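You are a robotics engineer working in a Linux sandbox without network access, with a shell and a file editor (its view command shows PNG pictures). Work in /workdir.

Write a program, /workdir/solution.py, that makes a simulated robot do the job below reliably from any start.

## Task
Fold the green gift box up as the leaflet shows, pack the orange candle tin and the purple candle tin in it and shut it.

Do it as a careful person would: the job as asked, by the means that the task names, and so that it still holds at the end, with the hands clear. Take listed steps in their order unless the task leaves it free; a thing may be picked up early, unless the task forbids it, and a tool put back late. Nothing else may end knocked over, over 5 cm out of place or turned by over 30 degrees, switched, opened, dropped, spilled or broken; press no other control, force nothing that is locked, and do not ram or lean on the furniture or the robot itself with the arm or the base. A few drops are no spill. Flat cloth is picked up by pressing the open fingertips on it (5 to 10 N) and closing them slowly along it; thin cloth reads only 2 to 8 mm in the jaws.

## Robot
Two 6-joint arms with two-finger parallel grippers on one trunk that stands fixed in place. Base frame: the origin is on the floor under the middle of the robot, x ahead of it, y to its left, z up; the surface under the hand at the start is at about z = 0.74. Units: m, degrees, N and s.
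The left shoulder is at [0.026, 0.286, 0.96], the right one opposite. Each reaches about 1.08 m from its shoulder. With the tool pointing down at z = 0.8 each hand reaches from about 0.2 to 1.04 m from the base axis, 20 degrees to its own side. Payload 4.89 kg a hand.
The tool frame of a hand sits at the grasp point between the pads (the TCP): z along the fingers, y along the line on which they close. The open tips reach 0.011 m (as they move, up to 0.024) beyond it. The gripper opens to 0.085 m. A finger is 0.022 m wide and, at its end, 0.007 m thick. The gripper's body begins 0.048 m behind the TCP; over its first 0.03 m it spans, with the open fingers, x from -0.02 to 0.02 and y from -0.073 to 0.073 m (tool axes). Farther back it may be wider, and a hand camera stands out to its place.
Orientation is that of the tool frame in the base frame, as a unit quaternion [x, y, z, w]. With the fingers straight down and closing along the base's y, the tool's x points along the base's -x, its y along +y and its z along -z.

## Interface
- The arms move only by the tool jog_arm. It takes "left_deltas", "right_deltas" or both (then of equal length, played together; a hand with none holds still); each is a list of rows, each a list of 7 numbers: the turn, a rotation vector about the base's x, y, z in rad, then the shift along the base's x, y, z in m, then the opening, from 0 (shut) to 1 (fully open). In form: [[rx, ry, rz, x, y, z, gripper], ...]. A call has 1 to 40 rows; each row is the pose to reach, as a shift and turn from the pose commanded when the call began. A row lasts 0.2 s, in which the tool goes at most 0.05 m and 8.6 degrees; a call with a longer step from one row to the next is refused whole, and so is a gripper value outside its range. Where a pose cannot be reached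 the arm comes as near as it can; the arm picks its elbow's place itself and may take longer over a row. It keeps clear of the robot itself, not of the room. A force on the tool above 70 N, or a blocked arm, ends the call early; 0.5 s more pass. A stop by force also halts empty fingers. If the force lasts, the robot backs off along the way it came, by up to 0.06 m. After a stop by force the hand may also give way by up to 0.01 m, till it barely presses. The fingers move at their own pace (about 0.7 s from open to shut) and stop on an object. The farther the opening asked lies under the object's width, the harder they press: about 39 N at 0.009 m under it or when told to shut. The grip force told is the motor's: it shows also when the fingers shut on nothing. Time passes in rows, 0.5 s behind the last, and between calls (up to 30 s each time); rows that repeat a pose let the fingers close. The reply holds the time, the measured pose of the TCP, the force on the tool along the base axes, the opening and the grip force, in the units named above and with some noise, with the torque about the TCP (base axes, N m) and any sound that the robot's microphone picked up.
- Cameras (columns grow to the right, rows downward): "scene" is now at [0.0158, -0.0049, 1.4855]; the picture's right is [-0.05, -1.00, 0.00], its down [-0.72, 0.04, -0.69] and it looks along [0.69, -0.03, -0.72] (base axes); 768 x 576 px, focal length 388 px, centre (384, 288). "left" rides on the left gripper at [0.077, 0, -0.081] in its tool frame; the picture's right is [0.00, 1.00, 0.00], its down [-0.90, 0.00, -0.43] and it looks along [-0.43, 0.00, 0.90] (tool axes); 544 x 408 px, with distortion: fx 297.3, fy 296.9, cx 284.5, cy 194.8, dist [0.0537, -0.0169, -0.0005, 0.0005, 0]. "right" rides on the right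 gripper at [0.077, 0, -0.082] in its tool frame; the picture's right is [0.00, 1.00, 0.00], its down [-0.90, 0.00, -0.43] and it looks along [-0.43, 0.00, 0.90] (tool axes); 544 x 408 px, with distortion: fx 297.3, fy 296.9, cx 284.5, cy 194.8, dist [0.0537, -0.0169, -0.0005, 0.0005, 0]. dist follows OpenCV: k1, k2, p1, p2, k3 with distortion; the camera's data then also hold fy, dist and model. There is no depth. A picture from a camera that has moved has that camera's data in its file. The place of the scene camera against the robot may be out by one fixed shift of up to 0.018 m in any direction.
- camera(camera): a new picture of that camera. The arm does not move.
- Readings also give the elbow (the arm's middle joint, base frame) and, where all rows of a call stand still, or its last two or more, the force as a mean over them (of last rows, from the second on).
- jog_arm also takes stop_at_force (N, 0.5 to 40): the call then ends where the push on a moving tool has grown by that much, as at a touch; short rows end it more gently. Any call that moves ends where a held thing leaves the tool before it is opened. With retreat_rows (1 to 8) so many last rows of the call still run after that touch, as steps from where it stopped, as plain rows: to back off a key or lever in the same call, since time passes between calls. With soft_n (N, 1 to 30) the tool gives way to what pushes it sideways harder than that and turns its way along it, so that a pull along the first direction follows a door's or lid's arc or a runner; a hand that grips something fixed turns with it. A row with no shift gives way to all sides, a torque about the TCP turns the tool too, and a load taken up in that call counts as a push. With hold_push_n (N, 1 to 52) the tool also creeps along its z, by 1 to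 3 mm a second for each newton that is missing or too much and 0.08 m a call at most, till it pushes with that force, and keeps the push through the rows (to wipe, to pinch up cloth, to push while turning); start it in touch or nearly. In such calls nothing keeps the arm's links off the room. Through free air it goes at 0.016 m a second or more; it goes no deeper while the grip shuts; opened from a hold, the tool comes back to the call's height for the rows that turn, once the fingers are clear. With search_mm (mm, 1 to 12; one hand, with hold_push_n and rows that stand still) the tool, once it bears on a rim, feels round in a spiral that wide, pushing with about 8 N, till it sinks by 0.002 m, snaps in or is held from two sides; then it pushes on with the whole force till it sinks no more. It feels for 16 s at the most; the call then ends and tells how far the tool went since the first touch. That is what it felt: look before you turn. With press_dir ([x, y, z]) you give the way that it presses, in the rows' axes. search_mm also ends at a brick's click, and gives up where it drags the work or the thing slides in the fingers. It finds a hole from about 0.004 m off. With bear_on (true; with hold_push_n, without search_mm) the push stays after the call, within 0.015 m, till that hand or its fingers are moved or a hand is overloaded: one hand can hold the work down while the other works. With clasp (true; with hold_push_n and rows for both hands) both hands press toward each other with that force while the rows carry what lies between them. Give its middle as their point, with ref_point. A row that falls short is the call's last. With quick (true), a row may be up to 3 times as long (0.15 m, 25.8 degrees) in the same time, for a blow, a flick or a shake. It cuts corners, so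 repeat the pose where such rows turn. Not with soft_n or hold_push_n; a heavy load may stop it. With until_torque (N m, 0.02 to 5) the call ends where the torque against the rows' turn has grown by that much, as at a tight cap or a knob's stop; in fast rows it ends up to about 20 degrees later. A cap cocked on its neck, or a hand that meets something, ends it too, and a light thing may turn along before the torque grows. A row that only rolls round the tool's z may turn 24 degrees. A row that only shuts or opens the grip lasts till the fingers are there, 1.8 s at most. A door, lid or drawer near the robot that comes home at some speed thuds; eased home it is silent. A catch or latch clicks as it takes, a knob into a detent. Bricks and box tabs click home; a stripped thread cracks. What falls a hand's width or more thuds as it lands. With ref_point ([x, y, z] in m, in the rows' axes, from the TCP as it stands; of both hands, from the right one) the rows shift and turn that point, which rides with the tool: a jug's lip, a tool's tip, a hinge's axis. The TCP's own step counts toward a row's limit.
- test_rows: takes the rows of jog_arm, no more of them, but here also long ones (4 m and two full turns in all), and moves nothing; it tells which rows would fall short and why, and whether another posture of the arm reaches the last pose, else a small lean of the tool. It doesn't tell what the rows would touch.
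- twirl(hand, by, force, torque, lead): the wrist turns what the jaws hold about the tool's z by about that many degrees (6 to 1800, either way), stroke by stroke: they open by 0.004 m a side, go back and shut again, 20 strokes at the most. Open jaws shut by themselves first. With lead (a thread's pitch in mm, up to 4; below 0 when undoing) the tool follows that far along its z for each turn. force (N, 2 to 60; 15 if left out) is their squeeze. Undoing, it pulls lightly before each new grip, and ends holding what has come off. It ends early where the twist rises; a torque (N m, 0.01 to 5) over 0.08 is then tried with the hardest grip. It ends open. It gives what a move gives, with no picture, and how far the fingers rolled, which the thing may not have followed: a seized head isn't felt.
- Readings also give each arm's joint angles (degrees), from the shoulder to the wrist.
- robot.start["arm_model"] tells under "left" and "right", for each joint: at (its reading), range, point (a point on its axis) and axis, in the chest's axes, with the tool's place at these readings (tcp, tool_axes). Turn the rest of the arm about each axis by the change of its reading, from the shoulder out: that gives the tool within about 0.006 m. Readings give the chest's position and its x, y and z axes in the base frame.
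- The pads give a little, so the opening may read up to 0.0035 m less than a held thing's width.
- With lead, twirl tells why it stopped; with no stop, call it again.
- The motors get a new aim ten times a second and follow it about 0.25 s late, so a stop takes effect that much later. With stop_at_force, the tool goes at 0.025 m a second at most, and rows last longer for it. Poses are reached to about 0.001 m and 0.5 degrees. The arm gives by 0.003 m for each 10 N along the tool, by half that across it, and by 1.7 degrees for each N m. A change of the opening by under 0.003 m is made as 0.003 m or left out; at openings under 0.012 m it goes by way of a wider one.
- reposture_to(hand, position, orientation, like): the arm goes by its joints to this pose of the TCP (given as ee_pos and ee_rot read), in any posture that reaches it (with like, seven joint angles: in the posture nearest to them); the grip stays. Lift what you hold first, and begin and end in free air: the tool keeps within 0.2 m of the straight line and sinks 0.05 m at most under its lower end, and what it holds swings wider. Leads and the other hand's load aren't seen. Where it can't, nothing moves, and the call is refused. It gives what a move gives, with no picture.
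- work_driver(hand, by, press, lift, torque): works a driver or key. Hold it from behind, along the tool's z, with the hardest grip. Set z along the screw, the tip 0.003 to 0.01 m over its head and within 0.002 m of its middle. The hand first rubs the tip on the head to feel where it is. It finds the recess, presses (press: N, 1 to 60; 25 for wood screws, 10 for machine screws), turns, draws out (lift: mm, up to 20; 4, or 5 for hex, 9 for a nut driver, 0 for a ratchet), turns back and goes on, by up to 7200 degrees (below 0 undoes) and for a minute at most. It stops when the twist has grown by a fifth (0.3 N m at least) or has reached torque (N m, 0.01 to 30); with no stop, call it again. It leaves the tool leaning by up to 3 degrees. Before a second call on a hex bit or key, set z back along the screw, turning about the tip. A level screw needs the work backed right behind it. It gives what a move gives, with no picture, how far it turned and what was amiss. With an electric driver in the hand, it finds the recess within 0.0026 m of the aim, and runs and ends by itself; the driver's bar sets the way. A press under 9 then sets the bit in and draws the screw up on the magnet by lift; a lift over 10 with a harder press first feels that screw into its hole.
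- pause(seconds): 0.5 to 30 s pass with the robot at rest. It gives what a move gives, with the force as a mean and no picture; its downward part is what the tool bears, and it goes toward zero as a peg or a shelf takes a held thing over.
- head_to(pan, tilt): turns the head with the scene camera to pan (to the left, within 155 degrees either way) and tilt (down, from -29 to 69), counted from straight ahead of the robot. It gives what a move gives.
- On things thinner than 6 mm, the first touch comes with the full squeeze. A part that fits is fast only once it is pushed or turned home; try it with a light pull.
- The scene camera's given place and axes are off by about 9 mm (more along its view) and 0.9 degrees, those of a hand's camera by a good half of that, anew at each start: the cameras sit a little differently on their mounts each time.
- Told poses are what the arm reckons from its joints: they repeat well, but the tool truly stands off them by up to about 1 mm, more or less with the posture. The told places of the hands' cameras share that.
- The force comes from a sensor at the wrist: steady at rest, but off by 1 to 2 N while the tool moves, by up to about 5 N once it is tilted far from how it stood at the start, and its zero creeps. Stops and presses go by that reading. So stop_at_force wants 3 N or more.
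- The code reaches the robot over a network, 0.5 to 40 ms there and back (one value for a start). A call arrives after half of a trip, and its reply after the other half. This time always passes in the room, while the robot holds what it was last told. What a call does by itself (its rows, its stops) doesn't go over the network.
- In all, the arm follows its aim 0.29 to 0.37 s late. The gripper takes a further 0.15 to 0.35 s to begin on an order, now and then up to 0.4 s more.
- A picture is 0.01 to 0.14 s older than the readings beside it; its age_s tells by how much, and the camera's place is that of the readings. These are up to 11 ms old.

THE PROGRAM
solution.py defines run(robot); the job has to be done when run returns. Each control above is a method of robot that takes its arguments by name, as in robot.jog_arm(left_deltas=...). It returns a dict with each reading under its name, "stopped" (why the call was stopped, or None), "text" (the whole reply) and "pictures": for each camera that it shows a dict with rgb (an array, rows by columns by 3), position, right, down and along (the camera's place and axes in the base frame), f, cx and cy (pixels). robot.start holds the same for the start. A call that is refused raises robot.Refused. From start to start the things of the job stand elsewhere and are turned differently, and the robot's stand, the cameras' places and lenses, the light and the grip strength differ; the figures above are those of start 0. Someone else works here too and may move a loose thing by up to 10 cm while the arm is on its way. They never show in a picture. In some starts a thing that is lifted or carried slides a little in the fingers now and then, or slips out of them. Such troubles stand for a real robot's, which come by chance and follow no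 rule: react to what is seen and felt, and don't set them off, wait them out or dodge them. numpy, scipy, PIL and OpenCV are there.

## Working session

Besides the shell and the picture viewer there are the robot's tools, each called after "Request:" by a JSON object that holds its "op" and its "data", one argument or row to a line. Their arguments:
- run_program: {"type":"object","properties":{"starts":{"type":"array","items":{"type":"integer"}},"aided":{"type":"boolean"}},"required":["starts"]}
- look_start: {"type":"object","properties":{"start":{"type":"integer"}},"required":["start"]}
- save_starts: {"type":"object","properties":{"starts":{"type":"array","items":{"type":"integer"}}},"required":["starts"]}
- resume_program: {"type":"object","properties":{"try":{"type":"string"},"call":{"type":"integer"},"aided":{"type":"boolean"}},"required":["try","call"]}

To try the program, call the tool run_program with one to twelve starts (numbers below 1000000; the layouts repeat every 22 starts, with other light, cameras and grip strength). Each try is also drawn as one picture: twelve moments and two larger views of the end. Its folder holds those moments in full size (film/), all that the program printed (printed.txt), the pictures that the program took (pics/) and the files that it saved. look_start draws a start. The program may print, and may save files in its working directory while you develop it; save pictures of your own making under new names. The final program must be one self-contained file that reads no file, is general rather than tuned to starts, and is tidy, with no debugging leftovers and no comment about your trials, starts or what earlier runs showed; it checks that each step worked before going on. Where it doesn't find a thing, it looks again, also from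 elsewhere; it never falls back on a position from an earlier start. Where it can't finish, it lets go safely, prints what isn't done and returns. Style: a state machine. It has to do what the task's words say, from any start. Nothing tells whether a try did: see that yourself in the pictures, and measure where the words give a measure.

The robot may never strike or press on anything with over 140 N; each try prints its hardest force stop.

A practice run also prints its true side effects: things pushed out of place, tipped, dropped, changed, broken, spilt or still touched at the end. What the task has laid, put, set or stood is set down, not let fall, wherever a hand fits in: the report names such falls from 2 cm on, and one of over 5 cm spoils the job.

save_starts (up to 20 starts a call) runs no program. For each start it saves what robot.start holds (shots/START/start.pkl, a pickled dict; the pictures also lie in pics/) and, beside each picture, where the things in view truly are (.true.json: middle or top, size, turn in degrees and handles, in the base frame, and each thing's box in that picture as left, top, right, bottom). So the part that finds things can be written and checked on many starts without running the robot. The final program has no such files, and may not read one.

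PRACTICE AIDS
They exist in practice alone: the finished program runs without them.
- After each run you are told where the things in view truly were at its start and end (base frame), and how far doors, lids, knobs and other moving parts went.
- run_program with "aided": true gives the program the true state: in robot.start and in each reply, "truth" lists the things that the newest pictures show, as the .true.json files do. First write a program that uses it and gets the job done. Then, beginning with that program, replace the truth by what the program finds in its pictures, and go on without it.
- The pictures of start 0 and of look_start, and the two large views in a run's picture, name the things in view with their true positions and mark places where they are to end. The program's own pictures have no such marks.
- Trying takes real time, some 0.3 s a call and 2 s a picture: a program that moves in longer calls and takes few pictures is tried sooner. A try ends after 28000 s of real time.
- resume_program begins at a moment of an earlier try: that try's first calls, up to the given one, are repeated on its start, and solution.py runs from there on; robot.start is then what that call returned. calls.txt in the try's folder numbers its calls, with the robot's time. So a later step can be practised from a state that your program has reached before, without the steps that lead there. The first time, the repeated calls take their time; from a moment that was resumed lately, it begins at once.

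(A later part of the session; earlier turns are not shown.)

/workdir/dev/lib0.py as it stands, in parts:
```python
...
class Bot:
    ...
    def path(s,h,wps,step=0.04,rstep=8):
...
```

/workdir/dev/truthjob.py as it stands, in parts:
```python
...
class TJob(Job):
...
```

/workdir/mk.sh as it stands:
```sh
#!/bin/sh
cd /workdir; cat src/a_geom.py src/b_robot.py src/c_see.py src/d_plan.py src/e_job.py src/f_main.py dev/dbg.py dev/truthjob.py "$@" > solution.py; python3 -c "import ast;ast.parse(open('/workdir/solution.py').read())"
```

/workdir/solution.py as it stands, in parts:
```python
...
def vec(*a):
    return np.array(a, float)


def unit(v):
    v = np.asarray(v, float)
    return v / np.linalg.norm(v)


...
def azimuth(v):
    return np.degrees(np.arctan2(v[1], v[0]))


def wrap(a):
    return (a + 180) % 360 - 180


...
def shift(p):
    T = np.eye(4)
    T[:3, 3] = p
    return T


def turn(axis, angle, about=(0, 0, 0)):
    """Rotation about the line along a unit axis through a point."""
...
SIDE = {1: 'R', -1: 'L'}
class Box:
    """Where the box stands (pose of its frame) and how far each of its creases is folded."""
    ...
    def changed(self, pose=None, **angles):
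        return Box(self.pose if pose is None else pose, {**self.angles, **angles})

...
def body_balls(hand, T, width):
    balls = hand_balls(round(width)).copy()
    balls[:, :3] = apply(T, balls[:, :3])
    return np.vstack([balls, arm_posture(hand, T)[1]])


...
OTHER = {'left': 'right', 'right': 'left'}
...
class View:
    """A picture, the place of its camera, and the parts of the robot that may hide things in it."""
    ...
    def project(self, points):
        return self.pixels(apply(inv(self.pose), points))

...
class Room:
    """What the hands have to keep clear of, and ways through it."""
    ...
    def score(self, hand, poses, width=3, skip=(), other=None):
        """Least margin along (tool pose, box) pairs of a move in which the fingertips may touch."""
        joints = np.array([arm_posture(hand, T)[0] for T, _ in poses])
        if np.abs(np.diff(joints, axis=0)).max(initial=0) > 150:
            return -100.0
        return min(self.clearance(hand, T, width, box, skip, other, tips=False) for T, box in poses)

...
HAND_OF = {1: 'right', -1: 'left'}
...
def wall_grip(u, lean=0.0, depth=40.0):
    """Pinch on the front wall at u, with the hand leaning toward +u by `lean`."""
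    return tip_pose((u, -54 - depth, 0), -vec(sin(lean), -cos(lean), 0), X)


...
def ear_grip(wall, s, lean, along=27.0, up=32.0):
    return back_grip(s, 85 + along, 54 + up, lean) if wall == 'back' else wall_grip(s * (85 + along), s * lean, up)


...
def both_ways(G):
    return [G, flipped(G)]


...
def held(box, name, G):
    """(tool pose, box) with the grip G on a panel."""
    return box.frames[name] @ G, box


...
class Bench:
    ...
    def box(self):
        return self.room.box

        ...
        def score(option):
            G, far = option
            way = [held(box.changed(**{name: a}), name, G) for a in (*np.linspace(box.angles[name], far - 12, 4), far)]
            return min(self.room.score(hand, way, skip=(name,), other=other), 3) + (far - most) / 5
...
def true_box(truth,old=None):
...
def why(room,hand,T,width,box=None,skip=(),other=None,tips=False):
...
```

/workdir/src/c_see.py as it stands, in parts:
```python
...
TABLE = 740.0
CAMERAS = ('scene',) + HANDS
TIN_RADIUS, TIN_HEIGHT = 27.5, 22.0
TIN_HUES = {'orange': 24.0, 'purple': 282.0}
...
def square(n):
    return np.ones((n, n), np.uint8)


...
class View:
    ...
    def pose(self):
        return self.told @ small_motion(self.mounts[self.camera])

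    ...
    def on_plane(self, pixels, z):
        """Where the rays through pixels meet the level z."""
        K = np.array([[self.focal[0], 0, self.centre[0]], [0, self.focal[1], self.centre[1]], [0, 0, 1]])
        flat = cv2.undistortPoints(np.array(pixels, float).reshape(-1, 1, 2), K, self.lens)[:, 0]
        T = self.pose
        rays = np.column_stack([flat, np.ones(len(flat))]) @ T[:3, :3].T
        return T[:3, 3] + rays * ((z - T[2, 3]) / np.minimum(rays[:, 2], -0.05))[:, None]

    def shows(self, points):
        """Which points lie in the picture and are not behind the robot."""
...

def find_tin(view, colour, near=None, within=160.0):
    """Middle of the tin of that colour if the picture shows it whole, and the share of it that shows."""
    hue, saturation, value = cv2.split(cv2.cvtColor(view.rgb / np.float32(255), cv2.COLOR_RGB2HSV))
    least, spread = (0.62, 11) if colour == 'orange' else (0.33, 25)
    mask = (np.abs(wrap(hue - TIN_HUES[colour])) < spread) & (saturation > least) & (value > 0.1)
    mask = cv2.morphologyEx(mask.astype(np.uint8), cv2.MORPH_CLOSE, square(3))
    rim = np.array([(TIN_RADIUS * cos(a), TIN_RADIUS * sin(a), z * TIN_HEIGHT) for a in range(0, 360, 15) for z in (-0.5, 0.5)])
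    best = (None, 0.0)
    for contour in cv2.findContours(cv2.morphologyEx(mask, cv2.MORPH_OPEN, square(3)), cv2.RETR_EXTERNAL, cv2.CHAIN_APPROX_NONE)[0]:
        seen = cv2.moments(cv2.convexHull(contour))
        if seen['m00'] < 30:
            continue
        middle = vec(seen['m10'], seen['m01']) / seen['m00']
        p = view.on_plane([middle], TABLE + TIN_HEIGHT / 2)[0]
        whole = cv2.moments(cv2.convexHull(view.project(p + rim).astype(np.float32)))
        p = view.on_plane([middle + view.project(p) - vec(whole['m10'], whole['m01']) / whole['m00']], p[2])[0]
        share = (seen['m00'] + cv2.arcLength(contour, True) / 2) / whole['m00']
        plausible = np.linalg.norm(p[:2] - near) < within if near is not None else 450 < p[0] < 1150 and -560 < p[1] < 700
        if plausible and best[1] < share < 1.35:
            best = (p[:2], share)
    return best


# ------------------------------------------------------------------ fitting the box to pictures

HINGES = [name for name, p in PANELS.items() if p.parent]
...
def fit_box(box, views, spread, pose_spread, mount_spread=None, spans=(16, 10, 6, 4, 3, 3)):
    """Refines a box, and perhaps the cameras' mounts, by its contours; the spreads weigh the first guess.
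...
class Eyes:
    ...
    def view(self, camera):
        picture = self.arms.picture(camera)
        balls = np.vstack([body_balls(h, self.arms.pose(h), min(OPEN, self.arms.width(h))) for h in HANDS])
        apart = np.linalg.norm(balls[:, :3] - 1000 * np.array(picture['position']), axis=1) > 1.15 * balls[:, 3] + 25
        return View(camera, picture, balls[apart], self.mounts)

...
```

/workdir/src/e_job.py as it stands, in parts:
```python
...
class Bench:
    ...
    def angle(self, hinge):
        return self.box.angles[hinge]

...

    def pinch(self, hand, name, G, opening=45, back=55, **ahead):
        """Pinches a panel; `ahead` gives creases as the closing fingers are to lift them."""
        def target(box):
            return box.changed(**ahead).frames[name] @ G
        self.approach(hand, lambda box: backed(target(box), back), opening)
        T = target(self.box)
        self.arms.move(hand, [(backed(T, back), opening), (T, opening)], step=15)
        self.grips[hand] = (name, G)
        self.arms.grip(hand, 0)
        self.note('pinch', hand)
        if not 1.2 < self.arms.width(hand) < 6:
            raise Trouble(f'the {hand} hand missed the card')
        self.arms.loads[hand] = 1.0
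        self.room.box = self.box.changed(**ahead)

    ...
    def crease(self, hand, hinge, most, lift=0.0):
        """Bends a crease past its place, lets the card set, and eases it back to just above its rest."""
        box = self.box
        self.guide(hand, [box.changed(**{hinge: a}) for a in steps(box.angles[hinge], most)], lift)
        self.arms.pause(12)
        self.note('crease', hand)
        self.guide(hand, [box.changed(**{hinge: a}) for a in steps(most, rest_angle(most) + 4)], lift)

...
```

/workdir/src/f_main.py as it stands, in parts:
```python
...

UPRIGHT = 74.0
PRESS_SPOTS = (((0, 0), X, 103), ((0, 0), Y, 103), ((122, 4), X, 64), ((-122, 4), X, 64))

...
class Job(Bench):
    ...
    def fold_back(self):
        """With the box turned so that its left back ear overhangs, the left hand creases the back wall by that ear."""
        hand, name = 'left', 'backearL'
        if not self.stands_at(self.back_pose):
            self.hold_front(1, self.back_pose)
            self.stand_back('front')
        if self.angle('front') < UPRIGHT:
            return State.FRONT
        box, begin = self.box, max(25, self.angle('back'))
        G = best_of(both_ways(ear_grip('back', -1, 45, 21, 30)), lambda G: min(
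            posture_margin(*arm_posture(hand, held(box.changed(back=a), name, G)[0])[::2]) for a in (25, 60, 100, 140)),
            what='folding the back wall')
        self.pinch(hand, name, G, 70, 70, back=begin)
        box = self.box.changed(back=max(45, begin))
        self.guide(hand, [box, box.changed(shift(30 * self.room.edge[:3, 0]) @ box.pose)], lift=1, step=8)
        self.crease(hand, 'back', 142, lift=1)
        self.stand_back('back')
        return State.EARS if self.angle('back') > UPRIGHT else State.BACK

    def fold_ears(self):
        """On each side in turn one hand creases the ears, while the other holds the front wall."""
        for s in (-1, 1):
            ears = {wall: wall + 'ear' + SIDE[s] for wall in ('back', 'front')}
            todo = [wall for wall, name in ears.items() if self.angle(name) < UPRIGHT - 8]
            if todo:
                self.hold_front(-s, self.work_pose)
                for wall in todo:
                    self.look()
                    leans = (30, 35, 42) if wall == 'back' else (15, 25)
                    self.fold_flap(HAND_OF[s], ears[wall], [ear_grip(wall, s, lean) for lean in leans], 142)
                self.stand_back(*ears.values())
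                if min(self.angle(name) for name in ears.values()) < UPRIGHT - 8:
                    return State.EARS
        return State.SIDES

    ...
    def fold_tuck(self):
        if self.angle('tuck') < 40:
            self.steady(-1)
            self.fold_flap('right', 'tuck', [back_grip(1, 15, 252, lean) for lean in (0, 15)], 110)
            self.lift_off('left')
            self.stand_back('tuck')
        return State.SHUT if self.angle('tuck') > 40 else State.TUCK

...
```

```bash
cd /workdir; sed -i 's/def pinch(self, hand, name, G, opening=45, back=55, \*\*ahead)/def pinch(self, hand, name, G, opening=45, run_up=55, **ahead)/; s/backed(target(box), back), opening)/backed(target(box), run_up), opening)/; s/\[(backed(T, back), opening), (T, opening)\]/[(backed(T, run_up), opening), (T, opening)]/' src/e_job.py; ./mk.sh; (timeout 560 python3 dev/fake.py 0 1 2 3 4 5 6 7 8 9 10 > /tmp/a.txt 2>&1 &  timeout 560 python3 dev/fake.py 11 12 13 14 15 16 17 18 19 20 21 > /tmp/b.txt 2>&1; wait); cat /tmp/a.txt /tmp/b.txt
```

```text
0 TROUBLE no room for folding the backearL (-5) ['fold_ears', 'fold_flap', 'best_of'] edge 576 0.2 slidl
1 TROUBLE no room for folding the backearL (-5) ['fold_ears', 'fold_flap', 'best_of'] edge 577 0.1 tinr [ 661 -201]->[ 752 -299] slidl
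2 TROUBLE no room for folding the backearL (-5) ['fold_ears', 'fold_flap', 'best_of'] edge 577 -0.1 tinr [ 706 -179]->[ 751 -300] slidl
3 TROUBLE no room for folding the backearL (-5) ['fold_ears', 'fold_flap', 'best_of'] edge 577 0.1 tinr [ 892 -168]->[ 901 -209] slidl
4 TROUBLE no room for folding the backearL (-5) ['fold_ears', 'fold_flap', 'best_of'] edge 577 0.0 slidl
5 TROUBLE no room for folding the backearL (-5) ['fold_ears', 'fold_flap', 'best_of'] edge 626 -0.1 tinr [ 984 -430]->[ 949 -405] slidl
6 TROUBLE no room for folding the backearL (-5) ['fold_ears', 'fold_flap', 'best_of'] edge 576 -0.2 tinl [765 252]->[781 284] slidl
7 TROUBLE no room for folding the backearL (-5) ['fold_ears', 'fold_flap', 'best_of'] edge 577 -0.1 slidl
8 TROUBLE no room for folding the backearL (-5) ['fold_ears', 'fold_flap', 'best_of'] edge 576 -0.0 tinr [ 905 -120]->[ 901 -210] slidl
9 TROUBLE no room for folding the backearL (-5) ['fold_ears', 'fold_flap', 'best_of'] edge 627 -0.2 tinr [ 968 -136]->[ 950 -211] slidl
10 TROUBLE no room for folding the backearL (-5) ['fold_ears', 'fold_flap', 'best_of'] edge 575 -0.2 tinl [921 158]->[901 238] slidl
11 TROUBLE no room for folding the backearL (-5) ['fold_ears', 'fold_flap', 'best_of'] edge 576 0.1 tinr [982 -11]->[ 901 -209] slidl
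12 TROUBLE no room for folding the backearL (-5) ['fold_ears', 'fold_flap', 'best_of'] edge 576 -0.0 tinr [ 708 -274]->[ 736 -315] slidl
13 TROUBLE no room for folding the backearL (-5) ['fold_ears', 'fold_flap', 'best_of'] edge 625 -0.0 tinl [781 218]->[785 299] tinr [1014 -314]->[ 950 -315] slidl
14 TROUBLE no room for folding the backearL (-5) ['fold_ears', 'fold_flap', 'best_of'] edge 577 0.5 tinr [ 816 -259]->[ 814 -282] slidl
15 TROUBLE no room for folding the backearL (-5) ['fold_ears', 'fold_flap', 'best_of'] edge 575 -0.1 tinr [ 780 -218]->[ 809 -285] tinl [698 341]->[735 344] slidl
16 TROUBLE no room for folding the backearL (-5) ['fold_ears', 'fold_flap', 'best_of'] edge 575 -0.0 slidr slidl
17 TROUBLE no room for folding the backearL (-5) ['fold_ears', 'fold_flap', 'best_of'] edge 575 -0.1 slidl
18 TROUBLE no room for folding the backearL (-5) ['fold_ears', 'fold_flap', 'best_of'] edge 577 0.2 tinr [ 713 -228]->[ 752 -299] tinl [872 237]->[870 286] slidl
19 TROUBLE no room for folding the backearL (-5) ['fold_ears', 'fold_flap', 'best_of'] edge 627 -0.1 tinr [ 736 -313]->[ 771 -330] tinl [730 323]->[772 329] slidl
20 TROUBLE no room for folding the backearL (-5) ['fold_ears', 'fold_flap', 'best_of'] edge 576 -0.2 tinl [751 232]->[781 284] tinr [ 675 -253]->[ 734 -315] slidl
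21 TROUBLE no room for folding the backearL (-5) ['fold_ears', 'fold_flap', 'best_of'] edge 577 -0.3 tinr [ 748 -229]->[ 750 -300] slidl
```

```bash
cd /workdir; cat > dev/t7.py <<'E'
import sys; sys.path.insert(0,'/workdir')
from solution import *
class A: pass
room=Room(A())
for xe,xc in((575,665),(625,700)):
  room.edge=shift((xe,0,740)); box=Box(shift((xc,0,741.45))@turn(Z,-90),dict(front=86,back=88))
  for Gh in [G for lean in(30,15) for G in both_ways(wall_grip(40,lean,36))]:
    other=body_balls('right',held(box,'front',Gh)[0],0); print('holder',Gh[:3,0],why(room,'right',held(box,'front',Gh)[0],3,box,('front',)))
  other=body_balls('right',held(box,'front',wall_grip(40,30,36))[0],0)
  for lean in(30,35,42):
    for G in both_ways(ear_grip('back',-1,lean)):
      print(xc,lean,G[:3,0])
      for a in(0,90,130,142):
        T,b=held(box.changed(backearL=a),'backearL',G); print('     ',a,why(room,'left',T,3,b,('backearL',),other))
  break
E
python3 dev/t7.py; grep -n "def fold_ear" -A22 dev/e13.py dev/e12.py | head -60
```

```text
Traceback (most recent call last):
  File "/workdir/dev/t7.py", line 8, in <module>
    other=body_balls('right',held(box,'front',Gh)[0],0); print('holder',Gh[:3,0],why(room,'right',held(box,'front',Gh)[0],3,box,('front',)))
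                                                                                 ~~~^^^^^^^^^^^^^^^^^^^^^^^^^^^^^^^^^^^^^^^^^^^^^^^^^^^^^^^
  File "/workdir/solution.py", line 1534, in why
    s='post %.0f q=%s table %.0f'%(posture_margin(q,spare),np.round(q).astype(int),(balls[:,2]-room.table-balls[:,3]).min())
                                                                                               ^^^^^^^^^^
AttributeError: 'Room' object has no attribute 'table'
```

```bash
cd /workdir; sed -i 's/room\.table/TABLE/' dev/dbg.py; ./mk.sh; python3 dev/t7.py; for r in runs/02[0-9]_start10; do grep -l "beL" $r/printed.txt; done
```

```text
holder [0.9 0.5 0. ] post 43 q=[ 12  35 109 155  61 -77] table 61 frontearR 7
holder [-0.9 -0.5 -0. ] post 43 q=[ 12  35 109 155  61 103] table 61 frontearR 7
holder [1.  0.3 0. ] post 59 q=[ 18  34 104 147  77 -72] table 69 
holder [-1.  -0.3 -0. ] post 59 q=[ 18  34 104 147  77 108] table 69 
665 30 [0.9 0.5 0. ]
      0 post 42 q=[  4  43  90 133  60  94] table 58 lid 8 wingL 2 other 162
      90 post 13 q=[  21   41  104  171  100 -162] table 60 lid -3 tuck -3 wingL 1 other 78
      130 post 45 q=[  28   45   88  144  117 -115] table 59 lid -12 tuck -15 wingL -2 other 26
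      142 post 43 q=[  28   48   81  132  119 -101] table 59 back 7 lid -15 tuck -19 wingL -3 other 19
665 30 [-0.9 -0.5  0. ]
      0 post 42 q=[  4  43  90 133  60 -86] table 58 wingL 1 other 180
      90 post 60 q=[ 21  41 104 171 100  18] table 60  other 78
      130 post 45 q=[ 28  45  88 144 117  65] table 59 lid 7 other 6
      142 post 43 q=[ 28  48  81 132 119  79] table 59 back 7 lid -9 tuck 10 other -7
665 35 [0.8 0.6 0. ]
      0 post 37 q=[  2  44  91 134  55  92] table 55 wingL 6 other 173
      90 post 13 q=[  21   42  106  179  101 -162] table 57 lid 9 tuck 9 wingL 12 other 75
      130 post 41 q=[  29   46   89  147  121 -115] table 56 lid -4 tuck -5 wingL 8 other 11
      142 post 38 q=[  30   49   81  134  124 -100] table 56 back 7 lid -9 tuck -11 wingL 7 other 2
665 35 [-0.8 -0.6  0. ]
      0 post 37 q=[  2  44  91 134  55 -88] table 55 wingL 4 other 183
      90 post 58 q=[ 21  42 106 179 101  18] table 57  other 75
      130 post 41 q=[ 29  46  89 147 121  65] table 56 front 3 other -2
      142 post 38 q=[ 30  49  81 134 124  80] table 56 front 3 back 7 lid -7 other -17
665 42 [0.7 0.7 0. ]
      0 post 30 q=[  0  45  92 135  48  90] table 50 wingL 11 other 187
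      90 post 12 q=[  22   44  109  190  104 -163] table 53  other 71
      130 post 34 q=[  31   48   89  152  128 -114] table 52 lid 9 tuck 9 other -6
      142 post 31 q=[ 32  51  81 135 131 -98] table 52 back 7 lid -1 tuck -0 other -25
665 42 [-0.7 -0.7  0. ]
      0 post 30 q=[  0  45  92 135  48 -90] table 49  other 187
      90 post 55 q=[ 22  44 109 190 104  17] table 53  other 71
      130 post 34 q=[ 31  48  89 152 128  66] table 52 front -12 other -7
      142 post 31 q=[ 32  51  81 135 131  82] table 52 front -14 back 7 lid -1 other -25
```

```bash
cd /workdir; grep -l "feL\|beL" runs/*/printed.txt; for r in 019 020 021 022 023 024; do echo == $r; grep -i "crease\|look" runs/${r}_*/printed.txt | cut -c1-150 | tail -14; done
```

```text
runs/030_start10/printed.txt
== 019
== 020
== 021
== 022
== 023
look | front=27 @753,-37,741 y-88 t0 
look | front=39 @754,-37,742 y-88 t0 
look | front=69 frontearL=-1 frontearR=-1 @626,-70,742 y0 t0 
look | front=68 frontearL=-1 frontearR=-1 @667,-63,742 y4 t0 
look | back=62 front=78 backearL=-2 frontearL=-1 backearR=-1 frontearR=-1 @665,-1,742 y-90 t0 
look | back=62 front=78 backearL=64 frontearL=-1 frontearR=-1 @665,-1,742 y-90 t0 
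look | back=61 front=78 backearL=64 frontearL=68 backearR=-1 frontearR=-1 @665,-1,742 y-90 t0 
look | backearL=64 frontearL=68 frontearR=-1 @665,0,741 y-90 t0 
look | back=60 front=78 backearL=64 frontearL=68 backearR=-1 frontearR=-1 @666,1,742 y-90 t0 
look | back=59 front=78 backearL=64 frontearL=68 backearR=68 frontearR=-1 @666,1,742 y-90 t0 
look | back=59 front=78 backearL=64 frontearL=68 backearR=68 frontearR=72 @666,1,742 y-90 t0 
look | back=59 front=78 backearL=64 frontearL=68 backearR=68 frontearR=72 @666,1,742 y-90 t0 
== 024
look | back=59 front=78 backearL=64 frontearL=68 backearR=68 frontearR=72 @666,1,742 y-90 t0 
look | back=59 front=86 backearL=64 frontearL=68 backearR=68 frontearR=72 @666,1,742 y-90 t0 
look | back=60 front=86 backearL=64 frontearL=68 backearR=68 frontearR=62 @666,1,742 y-90 t0 
```

```bash
cd /workdir; cat > dev/t7.py <<'E'
import sys; sys.path.insert(0,'/workdir')
from solution import *
class A: pass
room=Room(A())
for xe,xc in((575,665),(625,700)):
 for back in(72,80,88):
  room.edge=shift((xe,0,740))
  for s,done in((-1,{}),(1,dict(backearL=75,frontearL=75))):
   box=Box(shift((xc,0,741.45))@turn(Z,-90),dict(front=86,back=back,**done)); hand=HAND_OF[s]
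   for hu,hl in((40,30),(48,30)):
    Gh=max(both_ways(wall_grip(-s*hu,-s*hl,36)),key=lambda G:-s*G[0,0]); other=body_balls(OTHER[hand],held(box,'front',Gh)[0],0)
    out='%d back %d s %d hold %d,%d (%.0f)'%(xc,back,s,hu,hl,room.score(OTHER[hand],[held(box,'front',Gh)],skip=('front',)))
    for wall,leans in(('back',(30,35,42)),('front',(15,25))):
      name=wall+'ear'+SIDE[s]; out+=' | '+wall
      for far in(118,124,130,136):
        out+=' %.0f'%max(room.score(hand,[held(box.changed(**{name:a}),name,G) for a in(0,45,90,far-12,far)],skip=(name,),other=other) for l in leans for G in both_ways(ear_grip(wall,s,l)))
      box=box.changed(**{name:75})
    box=box.changed(**{w+'ear'+SIDE[s]:0 for w in('back','front')}); print(out)
E
python3 dev/t7.py
```

```text
665 back 72 s -1 hold 40,30 (7) | back 15 6 4 -2 | front 20 17 13 10
665 back 72 s -1 hold 48,30 (2) | back 15 13 4 3 | front 20 17 13 10
665 back 72 s 1 hold 40,30 (6) | back 15 6 4 -2 | front 20 17 13 10
665 back 72 s 1 hold 48,30 (-1) | back 15 13 4 3 | front 20 17 13 10
665 back 80 s -1 hold 40,30 (7) | back 10 4 1 -2 | front 14 12 10 8
665 back 80 s -1 hold 48,30 (2) | back 10 4 4 -2 | front 14 12 10 8
665 back 80 s 1 hold 40,30 (6) | back 10 4 1 -2 | front 14 12 10 8
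665 back 80 s 1 hold 48,30 (-1) | back 10 4 4 -2 | front 14 12 10 8
665 back 88 s -1 hold 40,30 (7) | back 7 2 -2 -10 | front 4 4 4 4
665 back 88 s -1 hold 48,30 (2) | back 7 4 1 -4 | front 4 4 4 4
665 back 88 s 1 hold 40,30 (6) | back 7 2 -2 -10 | front 4 4 4 4
665 back 88 s 1 hold 48,30 (-1) | back 7 4 1 -4 | front 4 4 4 4
700 back 72 s -1 hold 40,30 (7) | back 15 6 4 -2 | front 20 17 13 10
700 back 72 s -1 hold 48,30 (2) | back 15 13 4 3 | front 20 17 13 10
700 back 72 s 1 hold 40,30 (6) | back 15 6 4 -2 | front 20 17 13 10
700 back 72 s 1 hold 48,30 (-1) | back 15 13 4 3 | front 20 17 13 10
700 back 80 s -1 hold 40,30 (7) | back 10 4 1 -2 | front 14 12 10 8
700 back 80 s -1 hold 48,30 (2) | back 10 4 4 -2 | front 14 12 10 8
700 back 80 s 1 hold 40,30 (6) | back 10 4 1 -2 | front 14 12 10 8
700 back 80 s 1 hold 48,30 (-1) | back 10 4 4 -2 | front 14 12 10 8
700 back 88 s -1 hold 40,30 (7) | back 7 2 -2 -10 | front 4 4 4 4
700 back 88 s -1 hold 48,30 (2) | back 7 4 1 -4 | front 4 4 4 4
700 back 88 s 1 hold 40,30 (6) | back 7 2 -2 -10 | front 4 4 4 4
700 back 88 s 1 hold 48,30 (-1) | back 7 4 1 -4 | front 4 4 4 4
```

```bash
cd /workdir; python3 - <<'E'
s=open('src/f_main.py').read()
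s=s.replace("UPRIGHT = 74.0\n","LEAST = {'front': 70, 'back': 62, 'ear': 56, 'wing': 72, 'tuck': 40}\n")
s=s.replace("self.angle('front') < UPRIGHT","self.angle('front') < LEAST['front']").replace("self.angle('back') > UPRIGHT","self.angle('back') > LEAST['back']")
s=s.replace("UPRIGHT - 8","LEAST['ear']").replace("< UPRIGHT","< LEAST['wing']").replace("self.angle('tuck') < 40","self.angle('tuck') < LEAST['tuck']").replace("self.angle('tuck') > 40","self.angle('tuck') > LEAST['tuck']")
s=s.replace("self.crease(hand, 'back', 142, lift=1)","self.crease(hand, 'back', 132, lift=1)").replace("for a in (25, 60, 100, 140)","for a in (25, 60, 100, 132)")
s=s.replace("for lean in leans], 142)","for lean in leans], 124)")
open('src/f_main.py','w').write(s)
E
./mk.sh; (timeout 560 python3 dev/fake.py 0 2 5 10  > /tmp/a.txt 2>&1 &  timeout 560 python3 dev/fake.py 11 13 16 21 > /tmp/b.txt 2>&1; wait); cat /tmp/a.txt /tmp/b.txt
```

```text
0 ok 213 1561 32 2.9 (-3, 'left', 'carried') edge 576 0.2 slidl tinl tinr
2 ok 222 1634 32 3.0 (-2, 'left', 'carried') edge 577 -0.1 tinr [ 706 -179]->[ 751 -300] slidl tinl tinr
5 ok 222 1615 32 3.1 (4, 'right', 'EARS') edge 626 -0.1 tinr [ 984 -430]->[ 949 -405] slidl tinl tinr
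10 ok 221 1606 32 3.1 (-3, 'left', 'carried') edge 575 -0.2 tinl [921 158]->[901 238] slidl tinl tinr
11 ok 222 1627 32 3.3 (-3, 'left', 'carried') edge 576 0.1 tinr [982 -11]->[ 901 -209] slidl tinl tinr
13 ok 232 1640 32 3.4 (4, 'right', 'EARS') edge 625 -0.0 tinl [781 218]->[785 299] tinr [1014 -314]->[ 950 -315] slidl tinl tinr
16 ok 219 1609 34 3.0 (-3, 'left', 'carried') edge 575 -0.0 slidr slidl tinl tinr
21 ok 221 1617 32 3.0 (-2, 'left', 'carried') edge 577 -0.3 tinr [ 748 -229]->[ 750 -300] slidl tinl tinr
```

```bash
cd /workdir; cat > dev/r_truth.py <<'E'
def run(robot):
    TJob(robot).run()
E
./mk.sh dev/r_truth.py
```

```text
(no output)
```

Request:
{"op": "run_program", "data": {
  "starts": [10],
  "aided": true
}}

```text
start 10: the program crashed; ended at 45 s after 24 calls; force stops 0; side effects: none; picture: runs/051_start10/film.png
truly, at the start (base frame, m): green gift box middle [0.75, -0.037, 0.741], turned -88.0 degrees; candle tin middle [0.921, 0.158, 0.751], turned 178.0 degrees; green gift box inside top [0.754, -0.037, 0.743], turned -88.0 degrees; candle tin middle [0.765, -0.329, 0.751], turned -92.0 degrees; green gift box left inner wall middle [0.744, 0.158, 0.741], turned to 0.0 degrees (shut 90.0, open 0.0); green gift box left front ear middle [0.661, 0.069, 0.741], turned to -0.0 degrees (shut 90.0, open 0.0); green gift box left wall top middle [0.745, 0.121, 0.741], turned to 0.0 degrees (shut 90.0, open 0.0); green gift box left outer wall middle [0.746, 0.085, 0.741], turned to -0.0 degrees (shut 90.0, open 0.0); dome nut middle [0.675, -0.655, 0.758], turned -90.0 degrees; green gift box left back ear middle [0.833, 0.074, 0.741], turned to 0.0 degrees (shut 90.0, open 0.0); green gift box front wall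 middle [0.663, -0.04, 0.741], turned to 0.0 degrees (shut 90.0, open 0.0); green gift box back wall middle [0.838, -0.035, 0.741], turned to -0.0 degrees (shut 90.0, open 0.0); green gift box left lid wing middle [0.92, 0.07, 0.741], turned to 0.0 degrees (shut 90.0, open 0.0); new cartridge middle [0.773, -0.635, 0.774], turned -90.0 degrees
truly, at the end (base frame, m): green gift box middle [0.75, -0.037, 0.741], turned -88.0 degrees; candle tin middle [0.921, 0.158, 0.751], turned 178.0 degrees; green gift box inside top [0.754, -0.037, 0.743], turned -88.0 degrees; candle tin middle [0.765, -0.329, 0.751], turned -92.0 degrees; green gift box right inner wall middle [0.756, -0.232, 0.741], turned to 0.0 degrees (shut 90.0, open 0.0); green gift box right front ear middle [0.667, -0.149, 0.741], turned to -0.0 degrees (shut 90.0, open 0.0); green gift box right wall top middle [0.755, -0.196, 0.741], turned to 0.0 degrees (shut 90.0, open 0.0); green gift box right outer wall middle [0.754, -0.159, 0.741], turned to -0.0 degrees (shut 90.0, open 0.0); green gift box left inner wall middle [0.744, 0.158, 0.741], turned to 0.0 degrees (shut 90.0, open 0.0)
truly, parts that move: green gift box left inner wall turns from 90 (shut) to 0 (open) degrees: 0 at the start, 0 to 0 on the way, 0 at the end; green gift box left front ear turns from 90 (shut) to 0 (open) degrees: -0 at the start, -0 to -0 on the way, -0 at the end; green gift box left wall top turns from 90 (shut) to 0 (open) degrees: 0 at the start, 0 to 0 on the way, 0 at the end; green gift box left outer wall turns from 90 (shut) to 0 (open) degrees: -0 at the start, -0 to -0 on the way, -0 at the end; green gift box left back ear turns from 90 (shut) to 0 (open) degrees: 0 at the start, 0 to 0 on the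 way, 0 at the end; green gift box front wall turns from 90 (shut) to 0 (open) degrees: 0 at the start, 0 to 0 on the way, 0 at the end; green gift box back wall turns from 90 (shut) to 0 (open) degrees: -0 at the start, -0 to -0 on the way, -0 at the end; green gift box left lid wing turns from 90 (shut) to 0 (open) degrees: 0 at the start, 0 to 0 on the way, 0 at the end
== SURVEY after call 0 t 0.0
survey found 0.99 (array([0.4, 0.3]), '-0.2') {'scene': array([-1.4, -7.8, -8.4,  0.6, -0.2, -0.1]), 'left': array([-5.9,  1.2, -1. ,  0.4,  0.2,  0.2]), 'right': array([-1.4, -0.5,  2. , -0.2,  0.2,  0.4])}
   tin orange scene True [924.  157.8] [ 3.  -0.2]
   tin purple scene False None 
Traceback (most recent call last):
  File "solution.py", line 1594, in run
    TJob(robot).run()
    ~~~~~~~~~~~~~~~^^
  File "solution.py", line 1153, in run
    state = handlers[state]()
  File "solution.py", line 1195, in survey
    raise Trouble(f'the {colour} tin is not in view')
<run_path>.Trouble: the purple tin is not in view
```

```bash
cd /workdir; d=$(ls -d runs/* | tail -1); ls $d; cut -c1-210 $d/printed.txt | head -120
```

```text
calls.txt
film
film.png
log.pkl
pics
printed.txt
solution.py
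== SURVEY after call 0 t 0.0
survey found 0.99 (array([0.4, 0.3]), '-0.2') {'scene': array([-1.4, -7.8, -8.4,  0.6, -0.2, -0.1]), 'left': array([-5.9,  1.2, -1. ,  0.4,  0.2,  0.2]), 'right': array([-1.4, -0.5,  2. , -0.2,  0.2,  0.4])}
   tin orange scene True [924.  157.8] [ 3.  -0.2]
   tin purple scene False None 
Traceback (most recent call last):
  File "solution.py", line 1594, in run
    TJob(robot).run()
    ~~~~~~~~~~~~~~~^^
  File "solution.py", line 1153, in run
    state = handlers[state]()
  File "solution.py", line 1195, in survey
    raise Trouble(f'the {colour} tin is not in view')
<run_path>.Trouble: the purple tin is not in view
```

```bash
cd /workdir; cat > dev/p2.py <<'E'
import sys; sys.path.insert(0,'/workdir')
from solution import *
import json
tiles=[]
for i in range(0,40,2):
    s=pickle.load(open(f'shots/{i}/start.pkl','rb'))
    for cam in('scene','right'):
        tr=json.load(open(f'shots/{i}/pics/000_{cam}.true.json'))['things']
        v=View(cam,s['pictures'][cam],np.zeros((0,4)),{cam:np.zeros(6)})
        for t in tr:
            if t['name']=='candle tin':
                px=v.project(1000*np.array(t['centre'])); r=22 if cam=='scene' else 40
                im=cv2.getRectSubPix(np.clip(v.rgb,0,255).astype(np.uint8),(2*r,2*r),tuple(map(float,px)))
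                tiles.append(cv2.resize(im,(130,130),interpolation=cv2.INTER_NEAREST))
while len(tiles)%10: tiles.append(tiles[0]*0)
cv2.imwrite('pics/tins.png',np.vstack([np.hstack(tiles[k:k+10]) for k in range(0,len(tiles),10)])[...,::-1])
E
python3 dev/p2.py
```

```text
(no output)
```

View /workdir/pics/tins.png

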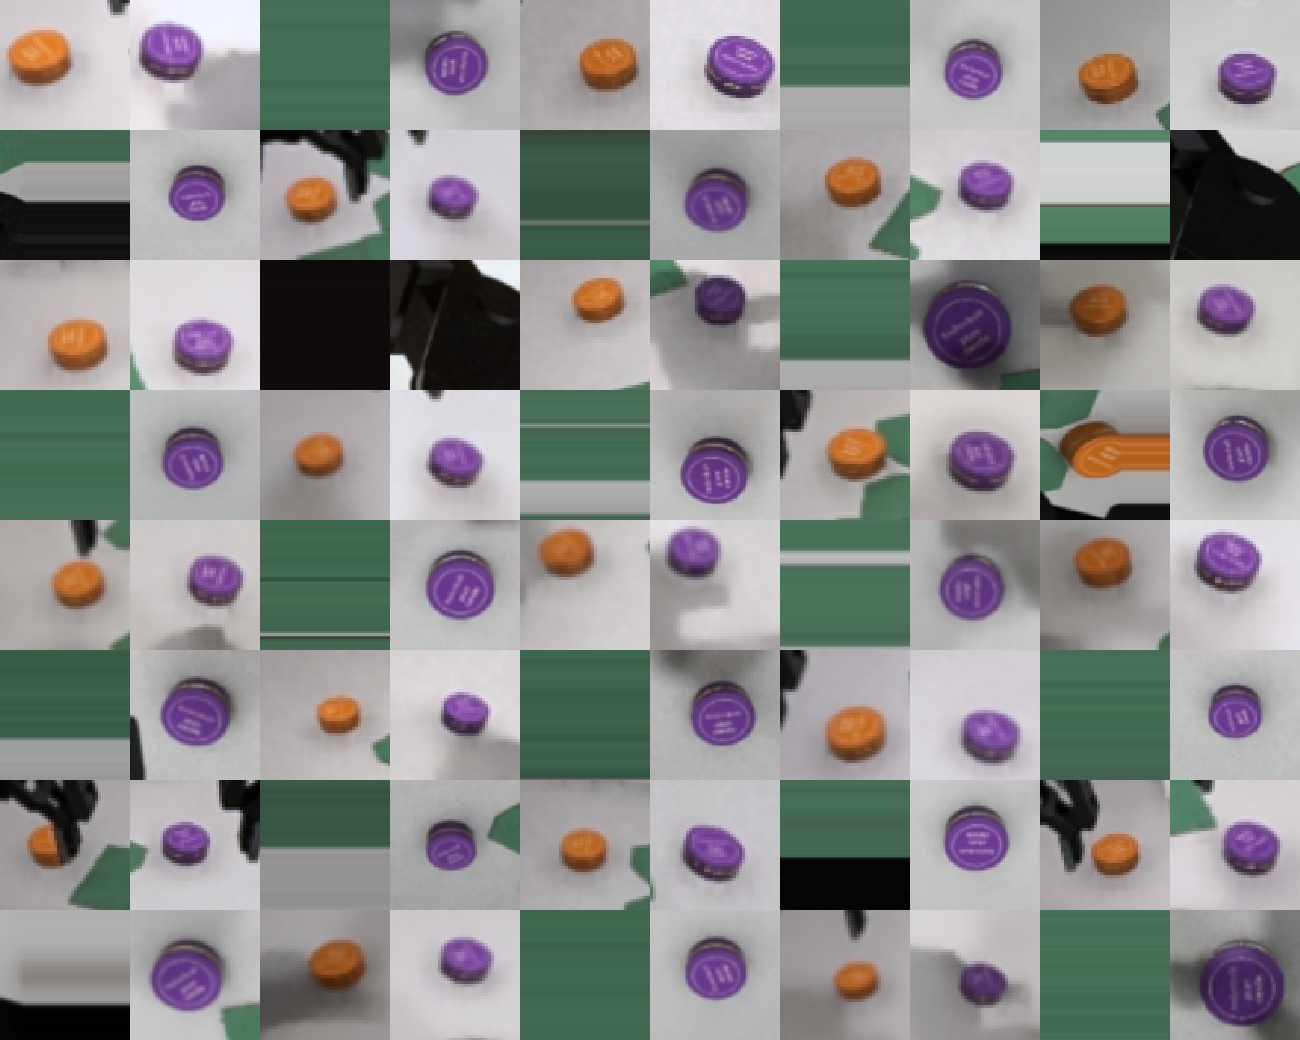

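```bash
cd /workdir; python3 - <<'E'
s=open('src/c_see.py').read()
a=s.index('def find_tin('); b=s.index('# ------------------------------------------------------------------ fitting the box')
s=s[:a]+'''def tin_mask(view, colour):
    hue, saturation, value = cv2.split(cv2.cvtColor(view.rgb / np.float32(255), cv2.COLOR_RGB2HSV))
    least, spread = (0.56, 11) if colour == 'orange' else (0.3, 25)
    mask = (np.abs(wrap(hue - TIN_HUES[colour])) < spread) & (saturation > least) & (value > 0.1)
    return cv2.morphologyEx(cv2.morphologyEx(mask.astype(np.uint8), cv2.MORPH_CLOSE, square(3)), cv2.MORPH_OPEN, square(3))


def find_tin(view, colour, floor=TABLE):
    """Middle of a standing tin, from the far half of its top rim, and the share of that half which shows."""
    eye, best = view.pose[:3, 3], (None, 0.0)
    for outline in cv2.findContours(tin_mask(view, colour), cv2.RETR_EXTERNAL, cv2.CHAIN_APPROX_NONE)[0]:
        rim = view.on_plane(outline[:, 0], floor + TIN_HEIGHT)[:, :2]
        if not 0.4 < cv2.contourArea(rim.astype(np.float32)) / (np.pi * TIN_RADIUS ** 2) < 2.2:
            continue
        away = unit(rim.mean(0) - eye[:2])
        middle = rim.mean(0) + away * (((rim - rim.mean(0)) @ away).max() - TIN_RADIUS)
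        pixel = np.linalg.norm(vec(*middle, floor) - eye) / view.focal[0]
        for _ in range(10):
            radii = np.linalg.norm(rim - middle, axis=1)
            normals, miss = (rim - middle) / radii[:, None], radii + pixel / 2 - TIN_RADIUS
            pull = normals.T * (normals @ away > 0) / (1 + (miss / pixel) ** 2)
            middle = middle + np.linalg.solve(pull @ normals + 0.1 * np.eye(2), pull @ miss)
        on_rim = normals[(normals @ away > 0) & (np.abs(miss) < 0.8 + 1.2 * pixel)]
        share = len(set(wrap(azimuth(on_rim.T) - azimuth(away)) // 18)) / 10
        if share > best[1] and 450 < middle[0] < 1200 and -600 < middle[1] < 750:
            best = (middle, share)
    return best


'''+s[b:]
open('src/c_see.py','w').write(s)
E
./mk.sh; cat > dev/p3.py <<'E'
import sys; sys.path.insert(0,'/workdir')
from solution import *
import json
for i in range(40):
    s=pickle.load(open(f'shots/{i}/start.pkl','rb')); tr=json.load(open(f'shots/{i}/pics/000_scene.true.json'))['things']; tb=true_box(tr)
    tins=sorted([1000*np.array(t['centre'][:2]) for t in tr if t['name']=='candle tin'],key=lambda p:-p[1]); out=''
    for cam in CAMERAS:
        v=View(cam,s['pictures'][cam],np.zeros((0,4)),{cam:np.zeros(6)})
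        if cam=='scene': fit_box(Box(tb.pose),[v],dict.fromkeys(HINGES,.1),vec(.1,.1,.1,.05,.05,.3),{'scene':vec(15,15,15,1,1,1)},(24,16,10,6,4,3))
        for c,t in zip(TIN_HUES,tins):
            p,sh=find_tin(v,c)
            if p is not None or cam=='scene': out+=' %s/%s %s %.1f'%(cam[0],c[0],None if p is None else np.round(p-t).astype(int),sh)
    print(i,out)
E
python3 dev/p3.py
```

```text
0  s/o [-6 -2] 1.0 s/p [-2  1] 1.0 l/o [-12   2] 1.0 r/p [-4 -1] 1.0
1  s/o [-4 -1] 1.0 s/p [-2  2] 1.0 l/o [-1  6] 1.0 r/p [-2  0] 1.0
2  s/o [-2 -3] 1.0 s/p [-1  1] 1.0 l/o [-30   6] 1.0 r/p [ 3 -2] 1.0
3  s/o [-4 -3] 1.0 s/p [-1  1] 1.0 l/p [ 9 -2] 1.0 r/p [-9  6] 1.0
4  s/o [-3 -2] 1.0 s/p [-3  4] 1.0 l/o [4 2] 1.0 r/p [-5  3] 1.0
5  s/o [-3 -2] 1.0 s/p [-4  2] 1.0 l/o [-1 -7] 0.8
6  s/o [-6 -1] 1.0 s/p [-3  0] 1.0 l/o [8 0] 1.0 r/p [3 2] 1.0
7  s/o [-2 -4] 1.0 s/p [-4  3] 1.0 l/o [7 3] 1.0 r/p [ 6 -5] 1.0
8  s/o [-5 -2] 1.0 s/p [-3  1] 1.0 l/o [-13   6] 1.0 l/p [-17  18] 1.0
9  s/o [-5 -3] 1.0 s/p [-5  2] 1.0 l/o [-5  1] 0.9
10  s/o [-6 -1] 1.0 s/p [-4  2] 1.0 l/o [-3  4] 1.0
11  s/o [-4 -2] 1.0 s/p [-5  0] 1.0 r/p [-3 -1] 1.0
12  s/o [-3 -1] 1.0 s/p [-5  4] 1.0 r/p [-1 -5] 1.0
13  s/o [-4 -1] 1.0 s/p [-3  2] 1.0 l/o [-8  7] 1.0 r/p [-1  4] 1.0
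14  s/o [-5 -4] 1.0 s/p [-3  2] 1.0 l/o [-6 -3] 1.0 r/p [ 1 -2] 1.0
15  s/o [-3 -2] 1.0 s/p [-3  2] 1.0 l/o [0 1] 1.0 r/p [-3 -8] 1.0
16  s/o [-5 -2] 1.0 s/p [-4  1] 1.0 l/o [ 0 -1] 1.0 r/p [15 -1] 1.0
17  s/o [-4 -2] 1.0 s/p [-3  2] 1.0 l/o [7 4] 1.0 r/p [-2  3] 1.0
18  s/o [-5 -2] 1.0 s/p [-3  3] 1.0 l/o [-13   1] 1.0 r/o [ -9 -15] 0.7 r/p [-9  3] 1.0
19  s/o [-1 -3] 1.0 s/p [-3  0] 1.0 l/o [-4  5] 1.0 r/p [3 3] 1.0
20  s/o [-5 -2] 1.0 s/p [-4  0] 1.0 l/o [-9 -7] 1.0 r/p [-3  4] 1.0
21  s/o [-2 -3] 1.0 s/p [-4  4] 1.0 l/o [-4 -1] 1.0 r/p [0 2] 1.0
22  s/o [-5 -1] 1.0 s/p [-6  2] 1.0 l/o [-4  3] 1.0 r/p [ 0 -2] 1.0
23  s/o [-4 -3] 1.0 s/p [-1  3] 1.0 l/o [-12  -7] 1.0 r/p [-5 -6] 1.0
24  s/o [-4 -3] 1.0 s/p [-2  1] 1.0 l/o [-1 -2] 1.0 r/p [-5  3] 1.0
25  s/o [-6 -4] 1.0 s/p [-5  1] 1.0 l/o [-1 -3] 1.0 r/p [ 7 -2] 1.0
26  s/o [-5 -3] 0.9 s/p [-6  3] 1.0 r/p [-5  5] 1.0
27  s/o [-4 -2] 1.0 s/p [-3  3] 1.0 l/o [-6 -2] 1.0 r/p [-15   3] 1.0
28  s/o [-5 -2] 1.0 s/p [-4  1] 1.0 l/o [-4 -3] 1.0 r/p [-8  0] 1.0
29  s/o [-6 -1] 0.8 s/p [-2  2] 1.0 l/o [-5 -5] 1.0 r/p [1 1] 1.0
30  s/o [-7 -2] 0.6 s/p [-4  1] 1.0 l/o [1 6] 1.0 l/p [-3  0] 1.0 r/p [-3 -5] 1.0
31  s/o [-6 -2] 1.0 s/p [-6  0] 1.0 l/o [-18  -5] 1.0 r/p [-14   4] 1.0
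32  s/o [-6 -1] 1.0 s/p [-1  1] 1.0 r/p [-9  0] 1.0
33  s/o [-7 -4] 1.0 s/p [-2  0] 1.0 l/o [-14  -3] 1.0 r/p [-8 -9] 1.0
34  s/o [-5 -2] 1.0 s/p [-2  1] 1.0 l/o [-3  0] 1.0 r/p [-2 -5] 1.0
35  s/o [-6 -2] 1.0 s/p [-7  1] 1.0 l/o [2 4] 1.0 r/p [-34  16] 0.7
36  s/o [-5 -3] 1.0 s/p [-3  1] 1.0 l/o [-1 -4] 1.0 r/p [-11   0] 1.0
37  s/o [-4 -2] 1.0 s/p [-3  1] 1.0 l/o [-4  0] 1.0 r/p [-6  0] 1.0
38  s/o [-7 -3] 1.0 s/p [-6  2] 1.0 l/o [-5 -2] 1.0 r/p [4 5] 1.0
39  s/o [-4  0] 1.0 s/p [-5  3] 1.0 l/o [-3 -6] 1.0 r/p [1 1] 1.0
```

```bash
cd /workdir; sed -i 's|radii + pixel / 2 - TIN_RADIUS|radii + 1.4 * pixel - TIN_RADIUS|' src/c_see.py; ./mk.sh dev/r_truth.py; python3 dev/p3.py | cut -c1-50 | sed -n '1,40p' | awk '{printf "%s | ", $0; if (NR%4==0) print ""}'
```

```text
0  s/o [-3 -1] 1.0 s/p [1 0] 1.0 l/o [-10   3] 1.0 | 1  s/o [-1  0] 1.0 s/p [1 1] 1.0 l/o [0 6] 1.0 r/p | 2  s/o [ 1 -1] 1.0 s/p [2 0] 1.0 l/o [-28   5] 1.0 | 3  s/o [-1 -1] 1.0 s/p [3 0] 1.0 l/p [11 -4] 1.0 r | 
4  s/o [ 0 -1] 1.0 s/p [0 2] 1.0 l/o [6 2] 1.0 r/p | 5  s/o [0 0] 1.0 s/p [-1  0] 1.0 l/o [ 1 -5] 0.7 | 6  s/o [-2  0] 1.0 s/p [ 0 -2] 1.0 l/o [10  1] 1.0 | 7  s/o [ 2 -2] 1.0 s/p [0 1] 1.0 l/o [9 2] 1.0 r/p | 
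8  s/o [-2  0] 1.0 s/p [0 0] 1.0 l/o [-11   6] 1.0 | 9  s/o [-1 -2] 1.0 s/p [-1  1] 1.0 l/o [-2  1] 0.9 | 10  s/o [-3 -1] 1.0 s/p [-2  0] 1.0 l/o [-1  4] 1. | 11  s/o [-1  0] 1.0 s/p [-1  0] 1.0 r/p [-1  0] 1. | 
12  s/o [2 0] 1.0 s/p [-2  2] 1.0 r/p [ 1 -5] 1.0 | 13  s/o [-1  0] 1.0 s/p [0 1] 1.0 l/o [-7  7] 1.0  | 14  s/o [-2 -3] 1.0 s/p [1 1] 1.0 l/o [-4 -2] 1.0  | 15  s/o [ 0 -1] 1.0 s/p [0 0] 1.0 l/o [1 0] 1.0 r/ | 
16  s/o [-1 -1] 1.0 s/p [-1 -1] 1.0 l/o [ 2 -1] 1. | 17  s/o [-1 -1] 1.0 s/p [0 1] 1.0 l/o [8 6] 1.0 r/ | 18  s/o [-2  0] 1.0 s/p [0 2] 1.0 l/o [-11   1] 1. | 19  s/o [ 2 -1] 1.0 s/p [ 1 -1] 1.0 l/o [-3  5] 1. | 
20  s/o [-1  0] 1.0 s/p [-1 -1] 1.0 l/o [-7 -6] 1. | 21  s/o [ 1 -2] 1.0 s/p [-1  3] 1.0 l/o [-2 -1] 1. | 22  s/o [-1  0] 1.0 s/p [-3  1] 1.0 l/o [-2  2] 1. | 23  s/o [-1 -1] 1.0 s/p [2 2] 1.0 l/o [-10  -7] 1. | 
24  s/o [-1 -1] 1.0 s/p [1 0] 1.0 l/o [ 1 -1] 1.0  | 25  s/o [-3 -1] 1.0 s/p [-1 -1] 1.0 l/o [ 1 -3] 1. | 26  s/o [-1 -1] 1.0 s/p [-2  1] 1.0 r/p [-3  6] 1. | 27  s/o [-1 -1] 1.0 s/p [1 2] 1.0 l/o [-5 -1] 1.0  | 
28  s/o [-2  0] 1.0 s/p [0 0] 1.0 l/o [-2 -3] 1.0  | 29  s/o [-3  1] 0.9 s/p [2 1] 1.0 l/o [-3 -5] 1.0  | 30  s/o [-5  2] 0.7 s/p [0 0] 1.0 l/o [3 7] 1.0 l/ | 31  s/o [-1  0] 1.0 s/p [-2 -1] 1.0 l/o [-15  -5]  | 
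32  s/o [-2  0] 1.0 s/p [2 0] 1.0 r/p [-8  0] 1.0 | 33  s/o [-4 -2] 1.0 s/p [2 0] 1.0 l/o [-11  -4] 1. | 34  s/o [-1  0] 1.0 s/p [1 0] 1.0 l/o [-1  0] 1.0  | 35  s/o [-2  0] 1.0 s/p [-3  0] 1.0 l/o [3 4] 1.0  | 
36  s/o [-2 -1] 1.0 s/p [0 0] 1.0 l/o [ 1 -3] 1.0  | 37  s/o [-1  0] 1.0 s/p [0 0] 1.0 l/o [-2  0] 1.0  | 38  s/o [-2 -2] 1.0 s/p [-2  0] 1.0 l/o [-3 -2] 1. | 39  s/o [-1  2] 1.0 s/p [-1  2] 1.0 l/o [-1 -5] 1. | 
```

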